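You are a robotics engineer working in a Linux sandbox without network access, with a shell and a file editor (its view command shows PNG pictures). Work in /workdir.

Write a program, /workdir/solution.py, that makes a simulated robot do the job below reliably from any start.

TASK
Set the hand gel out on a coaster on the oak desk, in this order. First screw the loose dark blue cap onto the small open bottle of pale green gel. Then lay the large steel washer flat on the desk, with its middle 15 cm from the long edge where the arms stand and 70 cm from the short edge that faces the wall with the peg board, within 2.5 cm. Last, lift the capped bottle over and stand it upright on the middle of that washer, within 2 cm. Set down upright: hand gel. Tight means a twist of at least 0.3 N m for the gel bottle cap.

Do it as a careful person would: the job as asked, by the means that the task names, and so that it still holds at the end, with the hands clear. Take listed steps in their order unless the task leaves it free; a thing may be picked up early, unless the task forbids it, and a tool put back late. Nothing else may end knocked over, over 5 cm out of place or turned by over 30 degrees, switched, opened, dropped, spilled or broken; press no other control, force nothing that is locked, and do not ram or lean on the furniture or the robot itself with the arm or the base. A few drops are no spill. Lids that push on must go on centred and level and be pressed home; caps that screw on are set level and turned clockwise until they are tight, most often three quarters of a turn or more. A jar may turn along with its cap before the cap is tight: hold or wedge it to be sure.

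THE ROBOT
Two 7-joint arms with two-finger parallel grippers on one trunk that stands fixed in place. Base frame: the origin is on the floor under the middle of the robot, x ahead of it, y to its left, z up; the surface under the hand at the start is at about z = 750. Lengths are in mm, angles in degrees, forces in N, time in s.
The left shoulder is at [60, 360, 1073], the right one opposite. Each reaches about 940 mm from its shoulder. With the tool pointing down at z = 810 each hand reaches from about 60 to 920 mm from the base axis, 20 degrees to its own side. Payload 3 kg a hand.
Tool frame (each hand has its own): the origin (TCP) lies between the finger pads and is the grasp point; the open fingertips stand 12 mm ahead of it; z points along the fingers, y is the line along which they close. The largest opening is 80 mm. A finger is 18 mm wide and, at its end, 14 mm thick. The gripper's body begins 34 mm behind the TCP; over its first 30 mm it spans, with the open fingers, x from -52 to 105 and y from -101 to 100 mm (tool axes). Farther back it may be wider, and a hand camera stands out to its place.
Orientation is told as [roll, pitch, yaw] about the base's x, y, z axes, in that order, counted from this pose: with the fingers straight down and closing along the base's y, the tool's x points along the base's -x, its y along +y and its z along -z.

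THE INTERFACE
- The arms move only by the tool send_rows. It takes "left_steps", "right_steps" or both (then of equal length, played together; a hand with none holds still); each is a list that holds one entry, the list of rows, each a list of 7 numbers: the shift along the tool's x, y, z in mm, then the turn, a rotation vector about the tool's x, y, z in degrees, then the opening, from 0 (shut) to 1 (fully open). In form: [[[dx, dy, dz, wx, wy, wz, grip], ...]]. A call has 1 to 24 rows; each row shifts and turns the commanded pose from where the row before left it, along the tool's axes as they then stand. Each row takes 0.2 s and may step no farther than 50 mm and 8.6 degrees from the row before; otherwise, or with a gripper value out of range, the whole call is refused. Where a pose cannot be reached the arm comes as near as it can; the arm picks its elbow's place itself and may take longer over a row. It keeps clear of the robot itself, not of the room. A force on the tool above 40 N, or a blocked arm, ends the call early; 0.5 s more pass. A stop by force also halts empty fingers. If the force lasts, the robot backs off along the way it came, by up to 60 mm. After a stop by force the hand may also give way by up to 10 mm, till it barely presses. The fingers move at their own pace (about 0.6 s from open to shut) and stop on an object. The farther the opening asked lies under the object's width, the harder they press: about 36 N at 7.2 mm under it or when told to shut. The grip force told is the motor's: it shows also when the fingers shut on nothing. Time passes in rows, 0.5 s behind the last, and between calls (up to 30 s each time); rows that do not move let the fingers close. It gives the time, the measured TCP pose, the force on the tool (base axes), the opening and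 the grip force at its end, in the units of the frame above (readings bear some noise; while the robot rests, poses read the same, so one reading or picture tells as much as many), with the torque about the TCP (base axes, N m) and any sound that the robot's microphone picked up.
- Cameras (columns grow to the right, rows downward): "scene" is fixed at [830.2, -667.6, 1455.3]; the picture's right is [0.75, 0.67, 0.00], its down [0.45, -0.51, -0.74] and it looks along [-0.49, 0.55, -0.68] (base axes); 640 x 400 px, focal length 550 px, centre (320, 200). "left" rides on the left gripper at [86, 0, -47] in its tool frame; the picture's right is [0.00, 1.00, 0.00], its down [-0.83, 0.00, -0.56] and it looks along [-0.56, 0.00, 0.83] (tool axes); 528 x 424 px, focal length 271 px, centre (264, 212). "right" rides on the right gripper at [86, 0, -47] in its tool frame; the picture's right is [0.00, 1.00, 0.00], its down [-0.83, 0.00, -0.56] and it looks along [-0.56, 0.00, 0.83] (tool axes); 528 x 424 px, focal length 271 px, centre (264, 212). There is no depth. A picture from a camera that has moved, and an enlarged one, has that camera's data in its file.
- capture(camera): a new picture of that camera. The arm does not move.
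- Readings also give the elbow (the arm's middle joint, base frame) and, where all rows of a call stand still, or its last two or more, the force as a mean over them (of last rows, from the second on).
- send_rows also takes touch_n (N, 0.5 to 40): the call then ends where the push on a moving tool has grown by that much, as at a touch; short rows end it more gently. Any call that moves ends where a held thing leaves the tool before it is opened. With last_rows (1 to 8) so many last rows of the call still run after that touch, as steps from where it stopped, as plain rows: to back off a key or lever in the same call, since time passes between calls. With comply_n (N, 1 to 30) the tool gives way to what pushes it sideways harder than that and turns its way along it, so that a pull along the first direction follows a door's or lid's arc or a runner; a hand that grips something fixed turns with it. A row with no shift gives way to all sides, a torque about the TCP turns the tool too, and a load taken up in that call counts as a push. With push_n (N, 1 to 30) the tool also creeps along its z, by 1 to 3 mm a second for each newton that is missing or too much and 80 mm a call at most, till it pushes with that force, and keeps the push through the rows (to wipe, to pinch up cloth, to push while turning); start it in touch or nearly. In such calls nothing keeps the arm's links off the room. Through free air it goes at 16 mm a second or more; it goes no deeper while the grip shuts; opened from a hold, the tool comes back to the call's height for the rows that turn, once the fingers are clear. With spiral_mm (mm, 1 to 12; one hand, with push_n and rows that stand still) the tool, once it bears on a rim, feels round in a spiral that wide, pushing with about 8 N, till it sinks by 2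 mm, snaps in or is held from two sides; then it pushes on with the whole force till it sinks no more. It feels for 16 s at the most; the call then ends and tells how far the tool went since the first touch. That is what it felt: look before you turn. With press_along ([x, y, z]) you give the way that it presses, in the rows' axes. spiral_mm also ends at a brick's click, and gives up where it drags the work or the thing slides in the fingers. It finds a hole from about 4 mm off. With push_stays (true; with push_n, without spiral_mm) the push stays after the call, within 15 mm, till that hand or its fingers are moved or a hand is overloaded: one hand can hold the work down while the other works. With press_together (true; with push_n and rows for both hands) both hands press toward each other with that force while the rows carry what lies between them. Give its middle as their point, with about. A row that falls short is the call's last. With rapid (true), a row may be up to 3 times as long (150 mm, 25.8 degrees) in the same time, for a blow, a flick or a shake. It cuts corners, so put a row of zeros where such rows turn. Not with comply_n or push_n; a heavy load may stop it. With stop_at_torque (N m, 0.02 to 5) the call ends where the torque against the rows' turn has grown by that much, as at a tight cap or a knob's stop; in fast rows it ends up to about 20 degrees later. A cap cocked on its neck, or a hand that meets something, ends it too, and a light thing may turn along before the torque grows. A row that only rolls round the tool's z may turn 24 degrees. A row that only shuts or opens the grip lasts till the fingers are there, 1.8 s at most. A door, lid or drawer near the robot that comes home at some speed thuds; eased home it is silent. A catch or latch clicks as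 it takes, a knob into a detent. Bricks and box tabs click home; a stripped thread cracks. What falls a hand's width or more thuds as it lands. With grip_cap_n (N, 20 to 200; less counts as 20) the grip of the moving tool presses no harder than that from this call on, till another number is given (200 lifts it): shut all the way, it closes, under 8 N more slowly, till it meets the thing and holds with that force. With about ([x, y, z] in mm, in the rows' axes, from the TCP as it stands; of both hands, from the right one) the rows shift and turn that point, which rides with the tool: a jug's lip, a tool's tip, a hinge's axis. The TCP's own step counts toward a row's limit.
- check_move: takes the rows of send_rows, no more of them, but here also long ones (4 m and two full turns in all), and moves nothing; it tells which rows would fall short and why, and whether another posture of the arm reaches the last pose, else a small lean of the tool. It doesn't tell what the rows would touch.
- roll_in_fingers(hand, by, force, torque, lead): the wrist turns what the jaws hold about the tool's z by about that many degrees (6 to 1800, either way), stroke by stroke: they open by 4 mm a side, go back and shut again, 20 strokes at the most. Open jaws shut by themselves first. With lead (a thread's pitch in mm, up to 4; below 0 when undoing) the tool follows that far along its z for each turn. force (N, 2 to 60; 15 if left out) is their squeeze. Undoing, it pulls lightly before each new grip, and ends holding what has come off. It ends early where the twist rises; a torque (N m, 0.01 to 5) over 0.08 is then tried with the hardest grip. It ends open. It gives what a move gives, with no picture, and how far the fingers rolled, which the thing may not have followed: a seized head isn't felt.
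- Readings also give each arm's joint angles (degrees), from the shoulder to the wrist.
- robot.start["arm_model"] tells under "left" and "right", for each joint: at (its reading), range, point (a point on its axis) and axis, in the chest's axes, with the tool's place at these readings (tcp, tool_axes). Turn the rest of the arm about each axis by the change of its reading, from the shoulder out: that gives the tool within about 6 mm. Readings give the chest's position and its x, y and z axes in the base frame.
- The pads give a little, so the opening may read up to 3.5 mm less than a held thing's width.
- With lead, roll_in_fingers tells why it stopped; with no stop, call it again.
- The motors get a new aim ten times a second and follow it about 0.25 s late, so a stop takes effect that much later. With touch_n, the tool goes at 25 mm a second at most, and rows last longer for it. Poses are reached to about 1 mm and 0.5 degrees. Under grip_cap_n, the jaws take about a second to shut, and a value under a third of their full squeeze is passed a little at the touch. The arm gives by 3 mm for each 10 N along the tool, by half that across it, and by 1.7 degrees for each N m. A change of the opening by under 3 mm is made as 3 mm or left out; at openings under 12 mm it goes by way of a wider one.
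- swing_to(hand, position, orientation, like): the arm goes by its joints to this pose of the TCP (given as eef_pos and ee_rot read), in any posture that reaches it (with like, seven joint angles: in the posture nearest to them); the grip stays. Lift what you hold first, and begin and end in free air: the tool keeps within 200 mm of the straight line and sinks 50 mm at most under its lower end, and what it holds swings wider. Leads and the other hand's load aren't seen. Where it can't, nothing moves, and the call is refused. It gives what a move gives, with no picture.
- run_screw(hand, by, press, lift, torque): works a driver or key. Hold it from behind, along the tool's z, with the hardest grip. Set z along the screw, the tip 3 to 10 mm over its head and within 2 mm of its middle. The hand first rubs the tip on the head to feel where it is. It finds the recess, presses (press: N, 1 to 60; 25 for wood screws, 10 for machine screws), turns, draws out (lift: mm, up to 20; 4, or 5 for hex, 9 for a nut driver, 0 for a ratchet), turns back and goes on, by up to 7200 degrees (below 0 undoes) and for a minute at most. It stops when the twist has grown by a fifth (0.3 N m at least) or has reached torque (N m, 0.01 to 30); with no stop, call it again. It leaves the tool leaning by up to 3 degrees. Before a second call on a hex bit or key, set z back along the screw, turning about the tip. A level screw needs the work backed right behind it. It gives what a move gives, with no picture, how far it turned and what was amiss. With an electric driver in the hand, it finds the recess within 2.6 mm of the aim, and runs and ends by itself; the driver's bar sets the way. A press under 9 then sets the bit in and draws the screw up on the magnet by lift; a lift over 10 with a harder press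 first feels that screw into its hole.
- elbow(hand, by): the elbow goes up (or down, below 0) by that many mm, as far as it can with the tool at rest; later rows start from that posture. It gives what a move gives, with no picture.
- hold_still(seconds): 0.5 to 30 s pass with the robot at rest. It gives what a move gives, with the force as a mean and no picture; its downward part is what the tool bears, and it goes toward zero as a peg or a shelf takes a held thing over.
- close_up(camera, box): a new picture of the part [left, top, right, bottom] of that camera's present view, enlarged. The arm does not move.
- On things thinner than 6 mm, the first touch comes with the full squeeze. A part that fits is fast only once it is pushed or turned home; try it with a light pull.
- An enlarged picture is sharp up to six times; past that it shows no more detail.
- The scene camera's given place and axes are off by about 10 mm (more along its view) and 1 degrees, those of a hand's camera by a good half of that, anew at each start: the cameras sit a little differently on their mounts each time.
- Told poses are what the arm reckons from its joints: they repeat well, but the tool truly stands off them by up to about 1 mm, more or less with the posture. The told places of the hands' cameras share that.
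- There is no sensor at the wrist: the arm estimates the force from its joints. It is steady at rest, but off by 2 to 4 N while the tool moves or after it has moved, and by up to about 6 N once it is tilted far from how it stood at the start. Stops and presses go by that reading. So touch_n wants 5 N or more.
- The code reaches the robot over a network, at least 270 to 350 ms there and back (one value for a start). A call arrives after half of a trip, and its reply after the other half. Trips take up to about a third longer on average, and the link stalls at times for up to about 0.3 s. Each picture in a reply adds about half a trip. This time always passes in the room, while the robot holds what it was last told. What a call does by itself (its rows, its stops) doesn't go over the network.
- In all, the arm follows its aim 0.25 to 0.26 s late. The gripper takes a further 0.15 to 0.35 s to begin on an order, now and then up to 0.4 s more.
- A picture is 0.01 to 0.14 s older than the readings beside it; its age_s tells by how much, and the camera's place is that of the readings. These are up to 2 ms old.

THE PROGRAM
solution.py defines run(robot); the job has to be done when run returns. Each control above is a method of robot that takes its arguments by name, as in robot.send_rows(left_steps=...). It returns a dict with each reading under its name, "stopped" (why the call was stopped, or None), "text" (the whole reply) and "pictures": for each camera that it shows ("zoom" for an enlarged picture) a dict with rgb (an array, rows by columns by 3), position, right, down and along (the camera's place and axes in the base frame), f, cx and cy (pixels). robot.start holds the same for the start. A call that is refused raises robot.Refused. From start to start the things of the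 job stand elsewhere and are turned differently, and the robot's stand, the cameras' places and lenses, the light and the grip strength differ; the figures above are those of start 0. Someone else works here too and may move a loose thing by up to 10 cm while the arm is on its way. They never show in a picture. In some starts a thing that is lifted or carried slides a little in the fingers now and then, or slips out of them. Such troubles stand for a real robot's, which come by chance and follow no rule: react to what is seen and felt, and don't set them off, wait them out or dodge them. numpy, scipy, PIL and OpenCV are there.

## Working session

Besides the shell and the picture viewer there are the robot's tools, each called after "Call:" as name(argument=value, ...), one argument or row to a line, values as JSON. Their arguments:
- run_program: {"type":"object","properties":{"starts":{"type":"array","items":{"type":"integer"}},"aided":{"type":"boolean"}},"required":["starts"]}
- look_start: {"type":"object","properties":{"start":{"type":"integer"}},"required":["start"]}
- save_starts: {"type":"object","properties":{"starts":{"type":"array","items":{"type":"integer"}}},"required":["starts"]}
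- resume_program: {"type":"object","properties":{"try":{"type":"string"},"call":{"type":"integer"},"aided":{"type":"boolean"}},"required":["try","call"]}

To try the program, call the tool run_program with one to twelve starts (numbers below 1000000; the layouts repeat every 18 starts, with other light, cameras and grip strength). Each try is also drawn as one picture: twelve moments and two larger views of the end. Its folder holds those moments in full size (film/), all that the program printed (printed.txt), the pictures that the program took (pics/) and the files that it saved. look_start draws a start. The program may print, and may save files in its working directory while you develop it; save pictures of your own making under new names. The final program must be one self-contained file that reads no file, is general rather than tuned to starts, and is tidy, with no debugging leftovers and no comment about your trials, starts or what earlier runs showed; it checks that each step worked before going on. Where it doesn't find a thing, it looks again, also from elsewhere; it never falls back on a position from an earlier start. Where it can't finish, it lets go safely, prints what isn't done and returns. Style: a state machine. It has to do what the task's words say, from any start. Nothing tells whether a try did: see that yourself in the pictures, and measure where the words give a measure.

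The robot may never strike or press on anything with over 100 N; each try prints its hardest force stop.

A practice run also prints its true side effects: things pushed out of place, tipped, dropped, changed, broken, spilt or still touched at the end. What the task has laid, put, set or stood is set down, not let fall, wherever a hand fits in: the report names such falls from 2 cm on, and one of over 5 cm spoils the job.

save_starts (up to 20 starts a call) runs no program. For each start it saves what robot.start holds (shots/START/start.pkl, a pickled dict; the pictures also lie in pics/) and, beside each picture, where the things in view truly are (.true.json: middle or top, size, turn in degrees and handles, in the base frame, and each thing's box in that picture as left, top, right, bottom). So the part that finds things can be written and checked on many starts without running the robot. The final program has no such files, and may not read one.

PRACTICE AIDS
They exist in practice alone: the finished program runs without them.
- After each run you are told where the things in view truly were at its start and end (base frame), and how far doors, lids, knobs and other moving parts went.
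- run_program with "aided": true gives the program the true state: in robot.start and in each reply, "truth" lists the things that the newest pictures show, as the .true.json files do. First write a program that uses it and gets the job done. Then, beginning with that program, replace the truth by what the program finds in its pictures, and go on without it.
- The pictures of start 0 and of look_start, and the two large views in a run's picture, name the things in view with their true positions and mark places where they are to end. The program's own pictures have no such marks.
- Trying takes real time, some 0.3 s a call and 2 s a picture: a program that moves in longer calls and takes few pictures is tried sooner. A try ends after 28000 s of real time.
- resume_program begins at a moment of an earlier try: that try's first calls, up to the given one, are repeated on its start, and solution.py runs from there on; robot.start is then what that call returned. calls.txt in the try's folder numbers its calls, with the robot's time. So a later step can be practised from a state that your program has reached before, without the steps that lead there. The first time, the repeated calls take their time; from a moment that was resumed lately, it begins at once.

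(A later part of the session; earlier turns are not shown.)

Call:
run_program(
  starts=[278622,357949,121880,850953,467392,565079,182994,106459,78650,23553,473914,648281],
  aided=false,
)

```text
start 278622: the program ran to its end; ended at 462 s after 319 calls; force stops 0; side effects: none; picture: runs/037_start278622/film.png
truly, at the start (base frame, mm): hand gel bottle middle [408.0, -473.0, 794.0], turned 112.0 degrees; large steel washer middle [673.0, -66.0, 752.0], turned -126.0 degrees; oak desk top top [475.0, 150.0, 750.0], turned -90.0 degrees; parts scale middle [530.0, -655.0, 759.0], turned -90.0 degrees; blue press top middle [500.0, -150.0, 774.0], turned to 0.0 degrees (shut 0.0, open 20.0); gel bottle cap middle [500.0, -150.0, 760.0], turned -90.0 degrees; parts scale tare button middle [444.0, -710.0, 769.0], slid to -0.0 (shut 0.0, open 2.0); video adapter middle [752.0, -485.0, 759.0], turned 0.0 degrees; front thumb screw middle [739.0, -560.0, 758.0], turned to 0.0 degrees (shut 0.0, open 720.0); monitor lead plug middle [752.0, -540.0, 758.0], turned 0.0 degrees; back thumb screw middle [764.0, -560.0, 758.0], turned to 0.0 degrees (shut 0.0, open 720.0)
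truly, at the end (base frame, mm): hand gel bottle middle [496.0, 189.0, 799.0], turned 19.0 degrees; large steel washer middle [492.0, 198.0, 752.0], turned -126.0 degrees; oak desk top top [475.0, 150.0, 750.0], turned -90.0 degrees; parts scale middle [530.0, -655.0, 759.0], turned -90.0 degrees; parts scale tare button middle [444.0, -710.0, 769.0], slid to -0.0 (shut 0.0, open 2.0)
truly, parts that move: blue press top turns from 0 (shut) to 20 (open) degrees: 0 at the start, 0 to 0 on the way, 0 at the end; parts scale tare button slides from 0 (shut) to 2 (open) mm: -0 at the start, -0 to -0 on the way, -0 at the end; front thumb screw turns from 0 (shut) to 720 (open) degrees: 0 at the start, 0 to 0 on the way, 0 at the end; back thumb screw turns from 0 (shut) to 720 (open) degrees: 0 at the start, 0 to 0 on the way, 0 at the end; test button slides from 0 (shut) to 2 (open) mm: -0 at the start, -0 to -0 on the way, -0 at the end; battery tester lid turns from 0 (shut) to 125 (open) degrees: -0 at the start, -0 to -0 on the way, -0 at the end; heat dial turns from -135 (shut) to 135 (open) degrees: -135 at the start, -135 to -135 on the way, -135 at the end; motor test rig lid turns from 0 (shut) to 125 (open) degrees: -0 at the start, -0 to -0 on the way, -0 at the end
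The cap is tight: it took a twist of 0.54 N m.
The washer lies 2 mm from its place; the bottle stands on it, 11 mm from its middle.
The job is done.

start 357949: the program ran to its end; ended at 539 s after 368 calls; force stops 0; side effects: none; picture: runs/037_start357949/film.png
truly, at the start (base frame, mm): hand gel bottle middle [599.0, -82.0, 794.0], turned 74.0 degrees; large steel washer middle [768.0, 98.0, 752.0], turned -93.0 degrees; oak desk top top [475.0, 200.0, 750.0], turned -90.0 degrees; blue press top middle [500.0, -100.0, 774.0], turned to 0.0 degrees (shut 0.0, open 20.0); gel bottle cap middle [500.0, -100.0, 760.0], turned -90.0 degrees; small usb plug middle [828.0, -183.0, 753.0], turned -58.0 degrees; audio lead middle [846.0, -303.0, 759.0]; video adapter middle [752.0, -436.0, 759.0], turned 0.0 degrees; rechargeable battery middle [637.0, 429.0, 778.0], turned 95.0 degrees; adapter lead middle [867.0, -320.0, 769.0]; rechargeable battery middle [673.0, 429.0, 778.0], turned -16.0 degrees; rechargeable battery middle [637.0, 465.0, 778.0], turned 58.0 degrees; power lead middle [832.0, -406.0, 754.0]; monitor lead plug middle [752.0, -491.0, 758.0], turned 0.0 degrees; rechargeable battery middle [673.0, 465.0, 778.0], turned -53.0 degrees
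truly, at the end (base frame, mm): hand gel bottle middle [494.0, 241.0, 799.0], turned -164.0 degrees; large steel washer middle [489.0, 250.0, 752.0], turned -92.0 degrees; oak desk top top [475.0, 200.0, 750.0], turned -90.0 degrees; parts scale tare button middle [444.0, -660.0, 769.0], slid to -0.0 (shut 0.0, open 2.0); parts scale middle [530.0, -605.0, 759.0], turned -90.0 degrees; blue press top middle [494.0, 241.0, 854.0], turned to 0.0 degrees (shut 0.0, open 20.0); gel bottle cap middle [494.0, 241.0, 840.0], turned -158.0 degrees; motor switch middle [582.0, -794.0, 791.0], slid to 0.0 (shut 0.0, open 12.0); motor test rig lid middle [611.0, -800.0, 807.0], turned to -0.0 degrees (shut 0.0, open 125.0)
truly, parts that move: blue press top turns from 0 (shut) to 20 (open) degrees: 0 at the start, 0 to 0 on the way, 0 at the end; motor test rig lid turns from 0 (shut) to 125 (open) degrees: -0 at the start, -0 to -0 on the way, -0 at the end; test button slides from 0 (shut) to 2 (open) mm: -0 at the start, -0 to -0 on the way, -0 at the end; battery tester lid turns from 0 (shut) to 125 (open) degrees: -0 at the start, -0 to -0 on the way, -0 at the end; heat dial turns from -135 (shut) to 135 (open) degrees: -135 at the start, -135 to -135 on the way, -135 at the end; microphone clip turns from 0 (shut) to 18 (open) degrees: -0 at the start, -0 to -0 on the way, -0 at the end; parts scale tare button slides from 0 (shut) to 2 (open) mm: -0 at the start, -0 to -0 on the way, -0 at the end; motor switch slides from 0 (shut) to 12 (open) mm: 0 at the start, 0 to 0 on the way, 0 at the end
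The cap is tight: it took a twist of 0.55 N m.
The washer lies 1 mm from its place; the bottle stands on it, 11 mm from its middle.
The job is done.

start 121880: the program ran to its end; ended at 564 s after 383 calls; force stops 0; side effects: none; picture: runs/037_start121880/film.png
truly, at the start (base frame, mm): hand gel bottle middle [482.0, -195.0, 794.0], turned -33.0 degrees; large steel washer middle [848.0, 260.0, 752.0], turned -133.0 degrees; oak desk top top [525.0, 200.0, 750.0], turned -90.0 degrees; blue press top middle [550.0, -100.0, 774.0], turned to 0.0 degrees (shut 0.0, open 20.0); gel bottle cap middle [550.0, -100.0, 760.0], turned -90.0 degrees; rechargeable battery middle [687.0, 429.0, 778.0], turned 95.0 degrees
truly, at the end (base frame, mm): hand gel bottle middle [544.0, 240.0, 799.0], turned 6.0 degrees; large steel washer middle [543.0, 250.0, 752.0], turned -100.0 degrees; oak desk top top [525.0, 200.0, 750.0], turned -90.0 degrees; parts scale tare button middle [494.0, -660.0, 769.0], slid to -0.0 (shut 0.0, open 2.0); parts scale middle [580.0, -605.0, 759.0], turned -90.0 degrees; blue press top middle [544.0, 240.0, 854.0], turned to 0.0 degrees (shut 0.0, open 20.0); gel bottle cap middle [544.0, 240.0, 840.0], turned 173.0 degrees; rechargeable battery middle [687.0, 501.0, 778.0], turned 21.0 degrees; rechargeable battery middle [687.0, 465.0, 778.0], turned 58.0 degrees
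truly, parts that move: blue press top turns from 0 (shut) to 20 (open) degrees: 0 at the start, 0 to 0 on the way, 0 at the end; test button slides from 0 (shut) to 2 (open) mm: -0 at the start, -0 to -0 on the way, -0 at the end; battery tester lid turns from 0 (shut) to 125 (open) degrees: -0 at the start, -0 to -0 on the way, -0 at the end; heat dial turns from -135 (shut) to 135 (open) degrees: -135 at the start, -135 to -135 on the way, -135 at the end; battery charger lid turns from 0 (shut) to 125 (open) degrees: -0 at the start, -0 to -0 on the way, -0 at the end; parts scale tare button slides from 0 (shut) to 2 (open) mm: -0 at the start, -0 to -0 on the way, -0 at the end
The cap is tight: it took a twist of 0.52 N m.
Setback in LAY_WASHER: what the left hand held has slipped.
Setback in LAY_WASHER: what the left hand held has slipped.
The washer lies 4 mm from its place; the bottle stands on it, 11 mm from its middle.
The job is done.

start 850953: the program ran to its end; ended at 588 s after 382 calls; force stops 0; side effects: none; picture: runs/037_start850953/film.png
truly, at the start (base frame, mm): hand gel bottle middle [477.0, -391.0, 794.0], turned 138.0 degrees; large steel washer middle [772.0, 248.0, 752.0], turned -106.0 degrees; oak desk top top [575.0, 100.0, 750.0], turned -90.0 degrees; blue press top middle [600.0, -200.0, 774.0], turned to 0.0 degrees (shut 0.0, open 20.0); gel bottle cap middle [600.0, -200.0, 760.0], turned -90.0 degrees; rechargeable battery middle [737.0, 329.0, 778.0], turned 95.0 degrees; rechargeable battery middle [737.0, 365.0, 778.0], turned 58.0 degrees; rechargeable battery middle [773.0, 329.0, 778.0], turned -16.0 degrees; rechargeable battery middle [737.0, 401.0, 778.0], turned 21.0 degrees; rechargeable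 battery middle [773.0, 365.0, 778.0], turned -53.0 degrees; battery rack middle [755.0, 365.0, 761.0], turned -90.0 degrees; rechargeable battery middle [773.0, 401.0, 778.0], turned -90.0 degrees; test button middle [860.0, 335.0, 786.0], slid to -0.0 (shut 0.0, open 2.0); battery tester lid middle [911.0, 335.0, 806.0], turned to -0.0 degrees (shut 0.0, open 125.0); battery tester middle [892.0, 335.0, 779.0], turned -90.0 degrees; circuit board middle [755.0, 545.0, 757.0], turned -90.0 degrees
truly, at the end (base frame, mm): hand gel bottle middle [588.0, 140.0, 799.0], turned -177.0 degrees; large steel washer middle [589.0, 149.0, 752.0], turned -107.0 degrees; oak desk top top [575.0, 100.0, 750.0], turned -90.0 degrees; parts scale tare button middle [544.0, -760.0, 769.0], slid to -0.0 (shut 0.0, open 2.0); parts scale middle [630.0, -705.0, 759.0], turned -90.0 degrees
truly, parts that move: blue press top turns from 0 (shut) to 20 (open) degrees: 0 at the start, 0 to 0 on the way, 0 at the end; test button slides from 0 (shut) to 2 (open) mm: -0 at the start, -0 to -0 on the way, -0 at the end; battery tester lid turns from 0 (shut) to 125 (open) degrees: -0 at the start, -0 to -0 on the way, -0 at the end; battery charger lid turns from 0 (shut) to 125 (open) degrees: -0 at the start, -0 to -0 on the way, -0 at the end; heat dial turns from -135 (shut) to 135 (open) degrees: -135 at the start, -135 to -135 on the way, -135 at the end; soldering station button slides from 0 (shut) to 2 (open) mm: -0 at the start, -0 to -0 on the way, -0 at the end; parts scale tare button slides from 0 (shut) to 2 (open) mm: -0 at the start, -0 to -0 on the way, -0 at the end
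The cap is tight: it took a twist of 0.56 N m.
Setback in LAY_WASHER: what the left hand held has slipped.
The washer lies 2 mm from its place; the bottle stands on it, 9 mm from its middle.
The job is done.

start 467392: the program ran to its end; ended at 512 s after 361 calls; force stops 0; side effects: none; picture: runs/037_start467392/film.png
truly, at the start (base frame, mm): hand gel bottle middle [428.0, -106.0, 794.0], turned 40.0 degrees; large steel washer middle [574.0, 83.0, 752.0], turned 166.0 degrees; oak desk top top [475.0, 200.0, 750.0], turned -90.0 degrees; rechargeable battery middle [637.0, 429.0, 778.0], turned 95.0 degrees; rechargeable battery middle [673.0, 429.0, 778.0], turned -16.0 degrees; rechargeable battery middle [637.0, 465.0, 778.0], turned 58.0 degrees; rechargeable battery middle [673.0, 465.0, 778.0], turned -53.0 degrees; rechargeable battery middle [637.0, 501.0, 778.0], turned 21.0 degrees; battery rack middle [655.0, 465.0, 761.0], turned -90.0 degrees; rechargeable battery middle [673.0, 501.0, 778.0], turned -90.0 degrees; test button middle [760.0, 435.0, 786.0], slid to -0.0 (shut 0.0, open 2.0); blue press top middle [500.0, -100.0, 774.0], turned to 0.0 degrees (shut 0.0, open 20.0); battery tester lid middle [811.0, 435.0, 806.0], turned to -0.0 degrees (shut 0.0, open 125.0); gel bottle cap middle [500.0, -100.0, 760.0], turned -90.0 degrees; battery tester middle [792.0, 435.0, 779.0], turned -90.0 degrees; small usb plug middle [828.0, -183.0, 753.0], turned -58.0 degrees
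truly, at the end (base frame, mm): hand gel bottle middle [494.0, 240.0, 799.0], turned 15.0 degrees; large steel washer middle [490.0, 251.0, 752.0], turned 165.0 degrees; oak desk top top [475.0, 200.0, 750.0], turned -90.0 degrees; parts scale tare button middle [444.0, -660.0, 769.0], slid to -0.0 (shut 0.0, open 2.0); parts scale middle [530.0, -605.0, 759.0], turned -90.0 degrees; blue press top middle [494.0, 240.0, 854.0], turned to 0.0 degrees (shut 0.0, open 20.0); gel bottle cap middle [494.0, 240.0, 840.0], turned -63.0 degrees; motor switch middle [582.0, -794.0, 791.0], slid to 0.0 (shut 0.0, open 12.0); motor test rig lid middle [611.0, -800.0, 807.0], turned to -0.0 degrees (shut 0.0, open 125.0)
truly, parts that move: test button slides from 0 (shut) to 2 (open) mm: -0 at the start, -0 to -0 on the way, -0 at the end; blue press top turns from 0 (shut) to 20 (open) degrees: 0 at the start, 0 to 0 on the way, 0 at the end; battery tester lid turns from 0 (shut) to 125 (open) degrees: -0 at the start, -0 to -0 on the way, -0 at the end; motor test rig lid turns from 0 (shut) to 125 (open) degrees: -0 at the start, -0 to -0 on the way, -0 at the end; heat dial turns from -135 (shut) to 135 (open) degrees: -135 at the start, -135 to -135 on the way, -135 at the end; microphone clip turns from 0 (shut) to 18 (open) degrees: -0 at the start, -0 to -0 on the way, -0 at the end; parts scale tare button slides from 0 (shut) to 2 (open) mm: -0 at the start, -0 to -0 on the way, -0 at the end; motor switch slides from 0 (shut) to 12 (open) mm: 0 at the start, 0 to 0 on the way, 0 at the end
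The cap is tight: it took a twist of 0.59 N m.
The washer lies 1 mm from its place; the bottle stands on it, 11 mm from its middle.
The job is done.

start 565079: the program ran to its end; ended at 473 s after 318 calls; force stops 0; side effects: none; picture: runs/037_start565079/film.png
truly, at the start (base frame, mm): hand gel bottle middle [415.0, -399.0, 794.0], turned -35.0 degrees; large steel washer middle [656.0, 194.0, 752.0], turned 105.0 degrees; oak desk top top [525.0, 200.0, 750.0], turned -90.0 degrees; blue press top middle [550.0, -100.0, 774.0], turned to 0.0 degrees (shut 0.0, open 20.0); gel bottle cap middle [550.0, -100.0, 760.0], turned -90.0 degrees; video adapter middle [802.0, -436.0, 759.0], turned 0.0 degrees; monitor lead plug middle [802.0, -491.0, 758.0], turned 0.0 degrees; front thumb screw middle [789.0, -510.0, 758.0], turned to 0.0 degrees (shut 0.0, open 720.0)
truly, at the end (base frame, mm): hand gel bottle middle [543.0, 237.0, 799.0], turned 7.0 degrees; large steel washer middle [541.0, 249.0, 752.0], turned 106.0 degrees; oak desk top top [525.0, 200.0, 750.0], turned -90.0 degrees; parts scale tare button middle [494.0, -660.0, 769.0], slid to -0.0 (shut 0.0, open 2.0); parts scale middle [580.0, -605.0, 759.0], turned -90.0 degrees; blue press top middle [543.0, 237.0, 854.0], turned to 0.0 degrees (shut 0.0, open 20.0); rechargeable battery middle [687.0, 501.0, 778.0], turned 21.0 degrees; gel bottle cap middle [543.0, 237.0, 840.0], turned 93.0 degrees; rechargeable battery middle [687.0, 465.0, 778.0], turned 58.0 degrees
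truly, parts that move: blue press top turns from 0 (shut) to 20 (open) degrees: 0 at the start, 0 to 0 on the way, 0 at the end; front thumb screw turns from 0 (shut) to 720 (open) degrees: 0 at the start, 0 to 0 on the way, 0 at the end; battery charger lid turns from 0 (shut) to 125 (open) degrees: -0 at the start, -0 to -0 on the way, -0 at the end; heat dial turns from -135 (shut) to 135 (open) degrees: -135 at the start, -135 to -135 on the way, -135 at the end; soldering station button slides from 0 (shut) to 2 (open) mm: -0 at the start, -0 to -0 on the way, -0 at the end; battery tester lid turns from 0 (shut) to 125 (open) degrees: -0 at the start, -0 to -0 on the way, -0 at the end; test button slides from 0 (shut) to 2 (open) mm: -0 at the start, -0 to -0 on the way, -0 at the end; parts scale tare button slides from 0 (shut) to 2 (open) mm: -0 at the start, -0 to -0 on the way, -0 at the end
The cap is tight: it took a twist of 0.55 N m.
The washer lies 0 mm from its place; the bottle stands on it, 12 mm from its middle.
The job is done.

start 182994: the program ran to its end; ended at 529 s after 361 calls; force stops 0; side effects: none; picture: runs/037_start182994/film.png
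truly, at the start (base frame, mm): hand gel bottle middle [456.0, -223.0, 794.0], turned 131.0 degrees; large steel washer middle [707.0, 46.0, 752.0], turned -25.0 degrees; oak desk top top [475.0, 200.0, 750.0], turned -90.0 degrees; blue press top middle [500.0, -100.0, 774.0], turned to 0.0 degrees (shut 0.0, open 20.0); gel bottle cap middle [500.0, -100.0, 760.0], turned -90.0 degrees; rechargeable battery middle [637.0, 429.0, 778.0], turned 95.0 degrees; rechargeable battery middle [673.0, 429.0, 778.0], turned -16.0 degrees; rechargeable battery middle [637.0, 465.0, 778.0], turned 58.0 degrees; rechargeable battery middle [673.0, 465.0, 778.0], turned -53.0 degrees; video adapter middle [752.0, -436.0, 759.0], turned 0.0 degrees; battery rack middle [655.0, 465.0, 761.0], turned -90.0 degrees; small usb plug middle [828.0, -183.0, 753.0], turned -58.0 degrees; audio lead middle [846.0, -303.0, 759.0]; rechargeable battery middle [637.0, 501.0, 778.0], turned 21.0 degrees; test button middle [760.0, 435.0, 786.0], slid to -0.0 (shut 0.0, open 2.0); adapter lead middle [867.0, -320.0, 769.0]
truly, at the end (base frame, mm): hand gel bottle middle [496.0, 239.0, 799.0], turned 15.0 degrees; large steel washer middle [492.0, 250.0, 752.0], turned -25.0 degrees; oak desk top top [475.0, 200.0, 750.0], turned -90.0 degrees; parts scale tare button middle [444.0, -660.0, 769.0], slid to -0.0 (shut 0.0, open 2.0); parts scale middle [530.0, -605.0, 759.0], turned -90.0 degrees; rechargeable battery middle [637.0, 501.0, 778.0], turned 21.0 degrees; rechargeable battery middle [637.0, 465.0, 778.0], turned 58.0 degrees; blue press top middle [496.0, 239.0, 854.0], turned to 0.0 degrees (shut 0.0, open 20.0); rechargeable battery middle [637.0, 429.0, 778.0], turned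 95.0 degrees; gel bottle cap middle [496.0, 239.0, 840.0], turned -39.0 degrees; rechargeable battery middle [673.0, 465.0, 778.0], turned -53.0 degrees; battery rack middle [655.0, 465.0, 761.0], turned -90.0 degrees; rechargeable battery middle [673.0, 429.0, 778.0], turned -16.0 degrees; motor switch middle [582.0, -794.0, 791.0], slid to 0.0 (shut 0.0, open 12.0); motor test rig lid middle [611.0, -800.0, 807.0], turned to -0.0 degrees (shut 0.0, open 125.0)
truly, parts that move: blue press top turns from 0 (shut) to 20 (open) degrees: 0 at the start, 0 to 0 on the way, 0 at the end; test button slides from 0 (shut) to 2 (open) mm: -0 at the start, -0 to -0 on the way, -0 at the end; front thumb screw turns from 0 (shut) to 720 (open) degrees: 0 at the start, 0 to 0 on the way, 0 at the end; parts scale tare button slides from 0 (shut) to 2 (open) mm: -0 at the start, -0 to -0 on the way, -0 at the end; motor test rig lid turns from 0 (shut) to 125 (open) degrees: -0 at the start, -0 to -0 on the way, -0 at the end; battery tester lid turns from 0 (shut) to 125 (open) degrees: -0 at the start, -0 to -0 on the way, -0 at the end; heat dial turns from -135 (shut) to 135 (open) degrees: -135 at the start, -135 to -135 on the way, -135 at the end; soldering station button slides from 0 (shut) to 2 (open) mm: -0 at the start, -0 to -0 on the way, -0 at the end
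The cap is tight: it took a twist of 0.53 N m.
The washer lies 2 mm from its place; the bottle stands on it, 11 mm from its middle.
The job is done.

start 106459: the program ran to its end; ended at 474 s after 314 calls; force stops 0; side effects: none; picture: runs/037_start106459/film.png
truly, at the start (base frame, mm): hand gel bottle middle [407.0, 12.0, 794.0], turned 90.0 degrees; large steel washer middle [705.0, 21.0, 752.0], turned -124.0 degrees; oak desk top top [525.0, 250.0, 750.0], turned -90.0 degrees; blue press top middle [550.0, -50.0, 774.0], turned to 0.0 degrees (shut 0.0, open 20.0); gel bottle cap middle [550.0, -50.0, 760.0], turned -90.0 degrees; rechargeable battery middle [687.0, 479.0, 778.0], turned 95.0 degrees; rechargeable battery middle [723.0, 479.0, 778.0], turned -16.0 degrees; rechargeable battery middle [687.0, 515.0, 778.0], turned 58.0 degrees; video adapter middle [802.0, -386.0, 759.0], turned 0.0 degrees; small usb plug middle [878.0, -133.0, 753.0], turned -58.0 degrees; rechargeable battery middle [723.0, 515.0, 778.0], turned -53.0 degrees; battery rack middle [705.0, 515.0, 761.0], turned -90.0 degrees; audio lead middle [896.0, -253.0, 759.0]; rechargeable battery middle [687.0, 551.0, 778.0], turned 21.0 degrees; monitor lead plug middle [802.0, -441.0, 758.0], turned 0.0 degrees; front thumb screw middle [789.0, -460.0, 758.0], turned to 0.0 degrees (shut 0.0, open 720.0)
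truly, at the end (base frame, mm): hand gel bottle middle [542.0, 288.0, 799.0], turned -173.0 degrees; large steel washer middle [539.0, 299.0, 752.0], turned -123.0 degrees; oak desk top top [525.0, 250.0, 750.0], turned -90.0 degrees; parts scale tare button middle [494.0, -610.0, 769.0], slid to -0.0 (shut 0.0, open 2.0); parts scale middle [580.0, -555.0, 759.0], turned -90.0 degrees; blue press top middle [542.0, 288.0, 854.0], turned to 0.0 degrees (shut 0.0, open 20.0); gel bottle cap middle [542.0, 288.0, 840.0], turned 0.0 degrees; motor switch middle [632.0, -744.0, 791.0], slid to 0.0 (shut 0.0, open 12.0); motor test rig lid middle [661.0, -750.0, 807.0], turned to -0.0 degrees (shut 0.0, open 125.0)
truly, parts that move: blue press top turns from 0 (shut) to 20 (open) degrees: 0 at the start, 0 to 0 on the way, 0 at the end; front thumb screw turns from 0 (shut) to 720 (open) degrees: 0 at the start, 0 to 0 on the way, 0 at the end; parts scale tare button slides from 0 (shut) to 2 (open) mm: -0 at the start, -0 to -0 on the way, -0 at the end; heat dial turns from -135 (shut) to 135 (open) degrees: -135 at the start, -135 to -135 on the way, -135 at the end; battery charger lid turns from 0 (shut) to 125 (open) degrees: -0 at the start, -0 to -0 on the way, -0 at the end; back thumb screw turns from 0 (shut) to 720 (open) degrees: 0 at the start, 0 to 0 on the way, 0 at the end; motor test rig lid turns from 0 (shut) to 125 (open) degrees: -0 at the start, -0 to -0 on the way, -0 at the end; battery tester lid turns from 0 (shut) to 125 (open) degrees: -0 at the start, -0 to -0 on the way, -0 at the end
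The cap is tight: it took a twist of 0.62 N m.
The washer lies 0 mm from its place; the bottle stands on it, 11 mm from its middle.
The job is done.

start 78650: the program ran to its end; ended at 528 s after 365 calls; force stops 0; side effects: none; picture: runs/037_start78650/film.png
truly, at the start (base frame, mm): hand gel bottle middle [473.0, -281.0, 794.0], turned 159.0 degrees; large steel washer middle [725.0, 252.0, 752.0], turned -157.0 degrees; oak desk top top [525.0, 150.0, 750.0], turned -90.0 degrees; blue press top middle [550.0, -150.0, 774.0], turned to 0.0 degrees (shut 0.0, open 20.0); gel bottle cap middle [550.0, -150.0, 760.0], turned -90.0 degrees; rechargeable battery middle [687.0, 379.0, 778.0], turned 95.0 degrees; rechargeable battery middle [687.0, 415.0, 778.0], turned 58.0 degrees; rechargeable battery middle [723.0, 379.0, 778.0], turned -16.0 degrees; rechargeable battery middle [687.0, 451.0, 778.0], turned 21.0 degrees; rechargeable battery middle [723.0, 415.0, 778.0], turned -53.0 degrees; battery rack middle [705.0, 415.0, 761.0], turned -90.0 degrees
truly, at the end (base frame, mm): hand gel bottle middle [544.0, 188.0, 799.0], turned -170.0 degrees; large steel washer middle [540.0, 198.0, 752.0], turned -157.0 degrees; oak desk top top [525.0, 150.0, 750.0], turned -90.0 degrees; parts scale tare button middle [494.0, -710.0, 769.0], slid to -0.0 (shut 0.0, open 2.0); parts scale middle [580.0, -655.0, 759.0], turned -90.0 degrees
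truly, parts that move: blue press top turns from 0 (shut) to 20 (open) degrees: 0 at the start, 0 to 0 on the way, 0 at the end; test button slides from 0 (shut) to 2 (open) mm: -0 at the start, -0 to -0 on the way, -0 at the end; battery tester lid turns from 0 (shut) to 125 (open) degrees: -0 at the start, -0 to -0 on the way, -0 at the end; heat dial turns from -135 (shut) to 135 (open) degrees: -135 at the start, -135 to -135 on the way, -135 at the end; front thumb screw turns from 0 (shut) to 720 (open) degrees: 0 at the start, 0 to 0 on the way, 0 at the end; battery charger lid turns from 0 (shut) to 125 (open) degrees: -0 at the start, -0 to -0 on the way, -0 at the end; parts scale tare button slides from 0 (shut) to 2 (open) mm: -0 at the start, -0 to -0 on the way, -0 at the end
The cap is tight: it took a twist of 0.64 N m.
The washer lies 1 mm from its place; the bottle stands on it, 10 mm from its middle.
The job is done.

start 23553: the program ran to its end; ended at 500 s after 334 calls; force stops 0; side effects: none; picture: runs/037_start23553/film.png
truly, at the start (base frame, mm): hand gel bottle middle [480.0, -286.0, 794.0], turned 9.0 degrees; large steel washer middle [782.0, -85.0, 752.0], turned 18.0 degrees; oak desk top top [525.0, 200.0, 750.0], turned -90.0 degrees; blue press top middle [550.0, -100.0, 774.0], turned to 0.0 degrees (shut 0.0, open 20.0); gel bottle cap middle [550.0, -100.0, 760.0], turned -90.0 degrees; rechargeable battery middle [687.0, 429.0, 778.0], turned 95.0 degrees; rechargeable battery middle [723.0, 429.0, 778.0], turned -16.0 degrees; rechargeable battery middle [687.0, 465.0, 778.0], turned 58.0 degrees; rechargeable battery middle [723.0, 465.0, 778.0], turned -53.0 degrees; battery rack middle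 [705.0, 465.0, 761.0], turned -90.0 degrees; rechargeable battery middle [687.0, 501.0, 778.0], turned 21.0 degrees; parts scale middle [580.0, -605.0, 759.0], turned -90.0 degrees; test button middle [810.0, 435.0, 786.0], slid to -0.0 (shut 0.0, open 2.0); rechargeable battery middle [723.0, 501.0, 778.0], turned -90.0 degrees
truly, at the end (base frame, mm): hand gel bottle middle [543.0, 243.0, 799.0], turned 8.0 degrees; large steel washer middle [541.0, 253.0, 752.0], turned 17.0 degrees; oak desk top top [525.0, 200.0, 750.0], turned -90.0 degrees; parts scale tare button middle [494.0, -660.0, 769.0], slid to -0.0 (shut 0.0, open 2.0); parts scale middle [580.0, -605.0, 759.0], turned -90.0 degrees; blue press top middle [543.0, 243.0, 854.0], turned to 0.0 degrees (shut 0.0, open 20.0); gel bottle cap middle [543.0, 243.0, 840.0], turned 109.0 degrees; rechargeable battery middle [687.0, 501.0, 778.0], turned 21.0 degrees; rechargeable battery middle [687.0, 465.0, 778.0], turned 58.0 degrees
truly, parts that move: blue press top turns from 0 (shut) to 20 (open) degrees: 0 at the start, 0 to 0 on the way, 0 at the end; test button slides from 0 (shut) to 2 (open) mm: -0 at the start, -0 to -0 on the way, -0 at the end; battery charger lid turns from 0 (shut) to 125 (open) degrees: -0 at the start, -0 to -0 on the way, -0 at the end; heat dial turns from -135 (shut) to 135 (open) degrees: -135 at the start, -135 to -135 on the way, -135 at the end; front thumb screw turns from 0 (shut) to 720 (open) degrees: 0 at the start, 0 to 0 on the way, 0 at the end; battery tester lid turns from 0 (shut) to 125 (open) degrees: -0 at the start, -0 to -0 on the way, -0 at the end; parts scale tare button slides from 0 (shut) to 2 (open) mm: -0 at the start, -0 to -0 on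 the way, -0 at the end
The cap is tight: it took a twist of 0.50 N m.
The washer lies 2 mm from its place; the bottle stands on it, 9 mm from its middle.
The job is done.

start 473914: the program ran to its end; ended at 495 s after 329 calls; force stops 0; side effects: none; picture: runs/037_start473914/film.png
truly, at the start (base frame, mm): hand gel bottle middle [447.0, -278.0, 794.0], turned -109.0 degrees; large steel washer middle [788.0, -35.0, 752.0], turned 156.0 degrees; oak desk top top [475.0, 200.0, 750.0], turned -90.0 degrees; rechargeable battery middle [637.0, 429.0, 778.0], turned 95.0 degrees; rechargeable battery middle [673.0, 429.0, 778.0], turned -16.0 degrees; blue press top middle [500.0, -100.0, 774.0], turned to 0.0 degrees (shut 0.0, open 20.0); test button middle [760.0, 435.0, 786.0], slid to -0.0 (shut 0.0, open 2.0); battery tester lid middle [811.0, 435.0, 806.0], turned to -0.0 degrees (shut 0.0, open 125.0); rechargeable battery middle [637.0, 465.0, 778.0], turned 58.0 degrees; rechargeable battery middle [673.0, 465.0, 778.0], turned -53.0 degrees; gel bottle cap middle [500.0, -100.0, 760.0], turned -90.0 degrees; battery rack middle [655.0, 465.0, 761.0], turned -90.0 degrees; battery tester middle [792.0, 435.0, 779.0], turned -90.0 degrees; rechargeable battery middle [637.0, 501.0, 778.0], turned 21.0 degrees; rechargeable battery middle [673.0, 501.0, 778.0], turned -90.0 degrees
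truly, at the end (base frame, mm): hand gel bottle middle [497.0, 239.0, 799.0], turned -167.0 degrees; large steel washer middle [491.0, 251.0, 752.0], turned 156.0 degrees; oak desk top top [475.0, 200.0, 750.0], turned -90.0 degrees; parts scale tare button middle [444.0, -660.0, 769.0], slid to -0.0 (shut 0.0, open 2.0); parts scale middle [530.0, -605.0, 759.0], turned -90.0 degrees; rechargeable battery middle [637.0, 501.0, 778.0], turned 21.0 degrees; rechargeable battery middle [637.0, 465.0, 778.0], turned 58.0 degrees; blue press top middle [497.0, 239.0, 854.0], turned to 0.0 degrees (shut 0.0, open 20.0); rechargeable battery middle [637.0, 429.0, 778.0], turned 95.0 degrees; gel bottle cap middle [497.0, 239.0, 840.0], turned -109.0 degrees; rechargeable battery middle [673.0, 465.0, 778.0], turned -53.0 degrees; battery rack middle [655.0, 465.0, 761.0], turned -90.0 degrees; rechargeable battery middle [673.0, 429.0, 778.0], turned -16.0 degrees; motor switch middle [582.0, -794.0, 791.0], slid to 0.0 (shut 0.0, open 12.0); motor test rig lid middle [612.0, -800.0, 807.0], turned to -0.0 degrees (shut 0.0, open 125.0)
truly, parts that move: blue press top turns from 0 (shut) to 20 (open) degrees: 0 at the start, 0 to 0 on the way, 0 at the end; test button slides from 0 (shut) to 2 (open) mm: -0 at the start, -0 to -0 on the way, -0 at the end; battery tester lid turns from 0 (shut) to 125 (open) degrees: -0 at the start, -0 to -0 on the way, -0 at the end; heat dial turns from -135 (shut) to 135 (open) degrees: -135 at the start, -135 to -135 on the way, -135 at the end; microphone clip turns from 0 (shut) to 18 (open) degrees: -0 at the start, -0 to -0 on the way, -0 at the end; motor test rig lid turns from 0 (shut) to 125 (open) degrees: -0 at the start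, -0 to -0 on the way, -0 at the end; parts scale tare button slides from 0 (shut) to 2 (open) mm: -0 at the start, -0 to -0 on the way, -0 at the end; motor switch slides from 0 (shut) to 12 (open) mm: 0 at the start, 0 to 0 on the way, 0 at the end
The cap is tight: it took a twist of 0.62 N m.
The washer lies 2 mm from its place; the bottle stands on it, 13 mm from its middle.
The job is done.

start 648281: the program ran to its end; ended at 463 s after 318 calls; force stops 0; side effects: none; picture: runs/037_start648281/film.png
truly, at the start (base frame, mm): hand gel bottle middle [418.0, -74.0, 794.0], turned 129.0 degrees; large steel washer middle [681.0, 10.0, 752.0], turned -129.0 degrees; oak desk top top [475.0, 250.0, 750.0], turned -90.0 degrees; blue press top middle [500.0, -50.0, 774.0], turned to 0.0 degrees (shut 0.0, open 20.0); gel bottle cap middle [500.0, -50.0, 760.0], turned -90.0 degrees; rechargeable battery middle [637.0, 479.0, 778.0], turned 95.0 degrees; rechargeable battery middle [673.0, 479.0, 778.0], turned -16.0 degrees; small usb plug middle [828.0, -133.0, 753.0], turned -58.0 degrees; test button middle [760.0, 485.0, 786.0], slid to -0.0 (shut 0.0, open 2.0); battery tester lid middle [811.0, 485.0, 806.0], turned to -0.0 degrees (shut 0.0, open 125.0); rechargeable battery middle [637.0, 515.0, 778.0], turned 58.0 degrees; audio lead middle [846.0, -253.0, 759.0]; rechargeable battery middle [673.0, 515.0, 778.0], turned -53.0 degrees; video adapter middle [752.0, -386.0, 759.0], turned 0.0 degrees; adapter lead middle [867.0, -270.0, 769.0]; battery rack middle [655.0, 515.0, 761.0], turned -90.0 degrees
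truly, at the end (base frame, mm): hand gel bottle middle [493.0, 290.0, 799.0], turned -168.0 degrees; large steel washer middle [490.0, 300.0, 752.0], turned -129.0 degrees; oak desk top top [475.0, 250.0, 750.0], turned -90.0 degrees; parts scale tare button middle [444.0, -610.0, 769.0], slid to -0.0 (shut 0.0, open 2.0); parts scale middle [530.0, -555.0, 759.0], turned -90.0 degrees; blue press top middle [493.0, 290.0, 854.0], turned to 0.0 degrees (shut 0.0, open 20.0); gel bottle cap middle [493.0, 290.0, 840.0], turned -91.0 degrees; rechargeable battery middle [637.0, 551.0, 778.0], turned 21.0 degrees; rechargeable battery middle [637.0, 515.0, 778.0], turned 58.0 degrees; rechargeable battery middle [637.0, 479.0, 778.0], turned 95.0 degrees; motor switch middle [582.0, -744.0, 791.0], slid to 0.0 (shut 0.0, open 12.0); motor test rig lid middle [611.0, -750.0, 807.0], turned to -0.0 degrees (shut 0.0, open 125.0); rechargeable battery middle [673.0, 551.0, 778.0], turned -90.0 degrees; rechargeable battery middle [673.0, 515.0, 778.0], turned -53.0 degrees; battery rack middle [655.0, 515.0, 761.0], turned -90.0 degrees; rechargeable battery middle [673.0, 479.0, 778.0], turned -16.0 degrees
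truly, parts that move: blue press top turns from 0 (shut) to 20 (open) degrees: 0 at the start, 0 to 0 on the way, 0 at the end; test button slides from 0 (shut) to 2 (open) mm: -0 at the start, -0 to -0 on the way, -0 at the end; battery tester lid turns from 0 (shut) to 125 (open) degrees: -0 at the start, -0 to -0 on the way, -0 at the end; parts scale tare button slides from 0 (shut) to 2 (open) mm: -0 at the start, -0 to -0 on the way, -0 at the end; motor test rig lid turns from 0 (shut) to 125 (open) degrees: -0 at the start, -0 to -0 on the way, -0 at the end; heat dial turns from -135 (shut) to 135 (open) degrees: -135 at the start, -135 to -135 on the way, -135 at the end; soldering station button slides from 0 (shut) to 2 (open) mm: -0 at the start, -0 to -0 on the way, -0 at the end; front thumb screw turns from 0 (shut) to 720 (open) degrees: 0 at the start, 0 to 0 on the way, 0 at the end
The cap is tight: it took a twist of 0.52 N m.
The washer lies 0 mm from its place; the bottle stands on it, 11 mm from its middle.
The job is done.
```

```bash
cd /workdir; cmp solution.py tmp/sol_037.py
```

```text
(no output)
```

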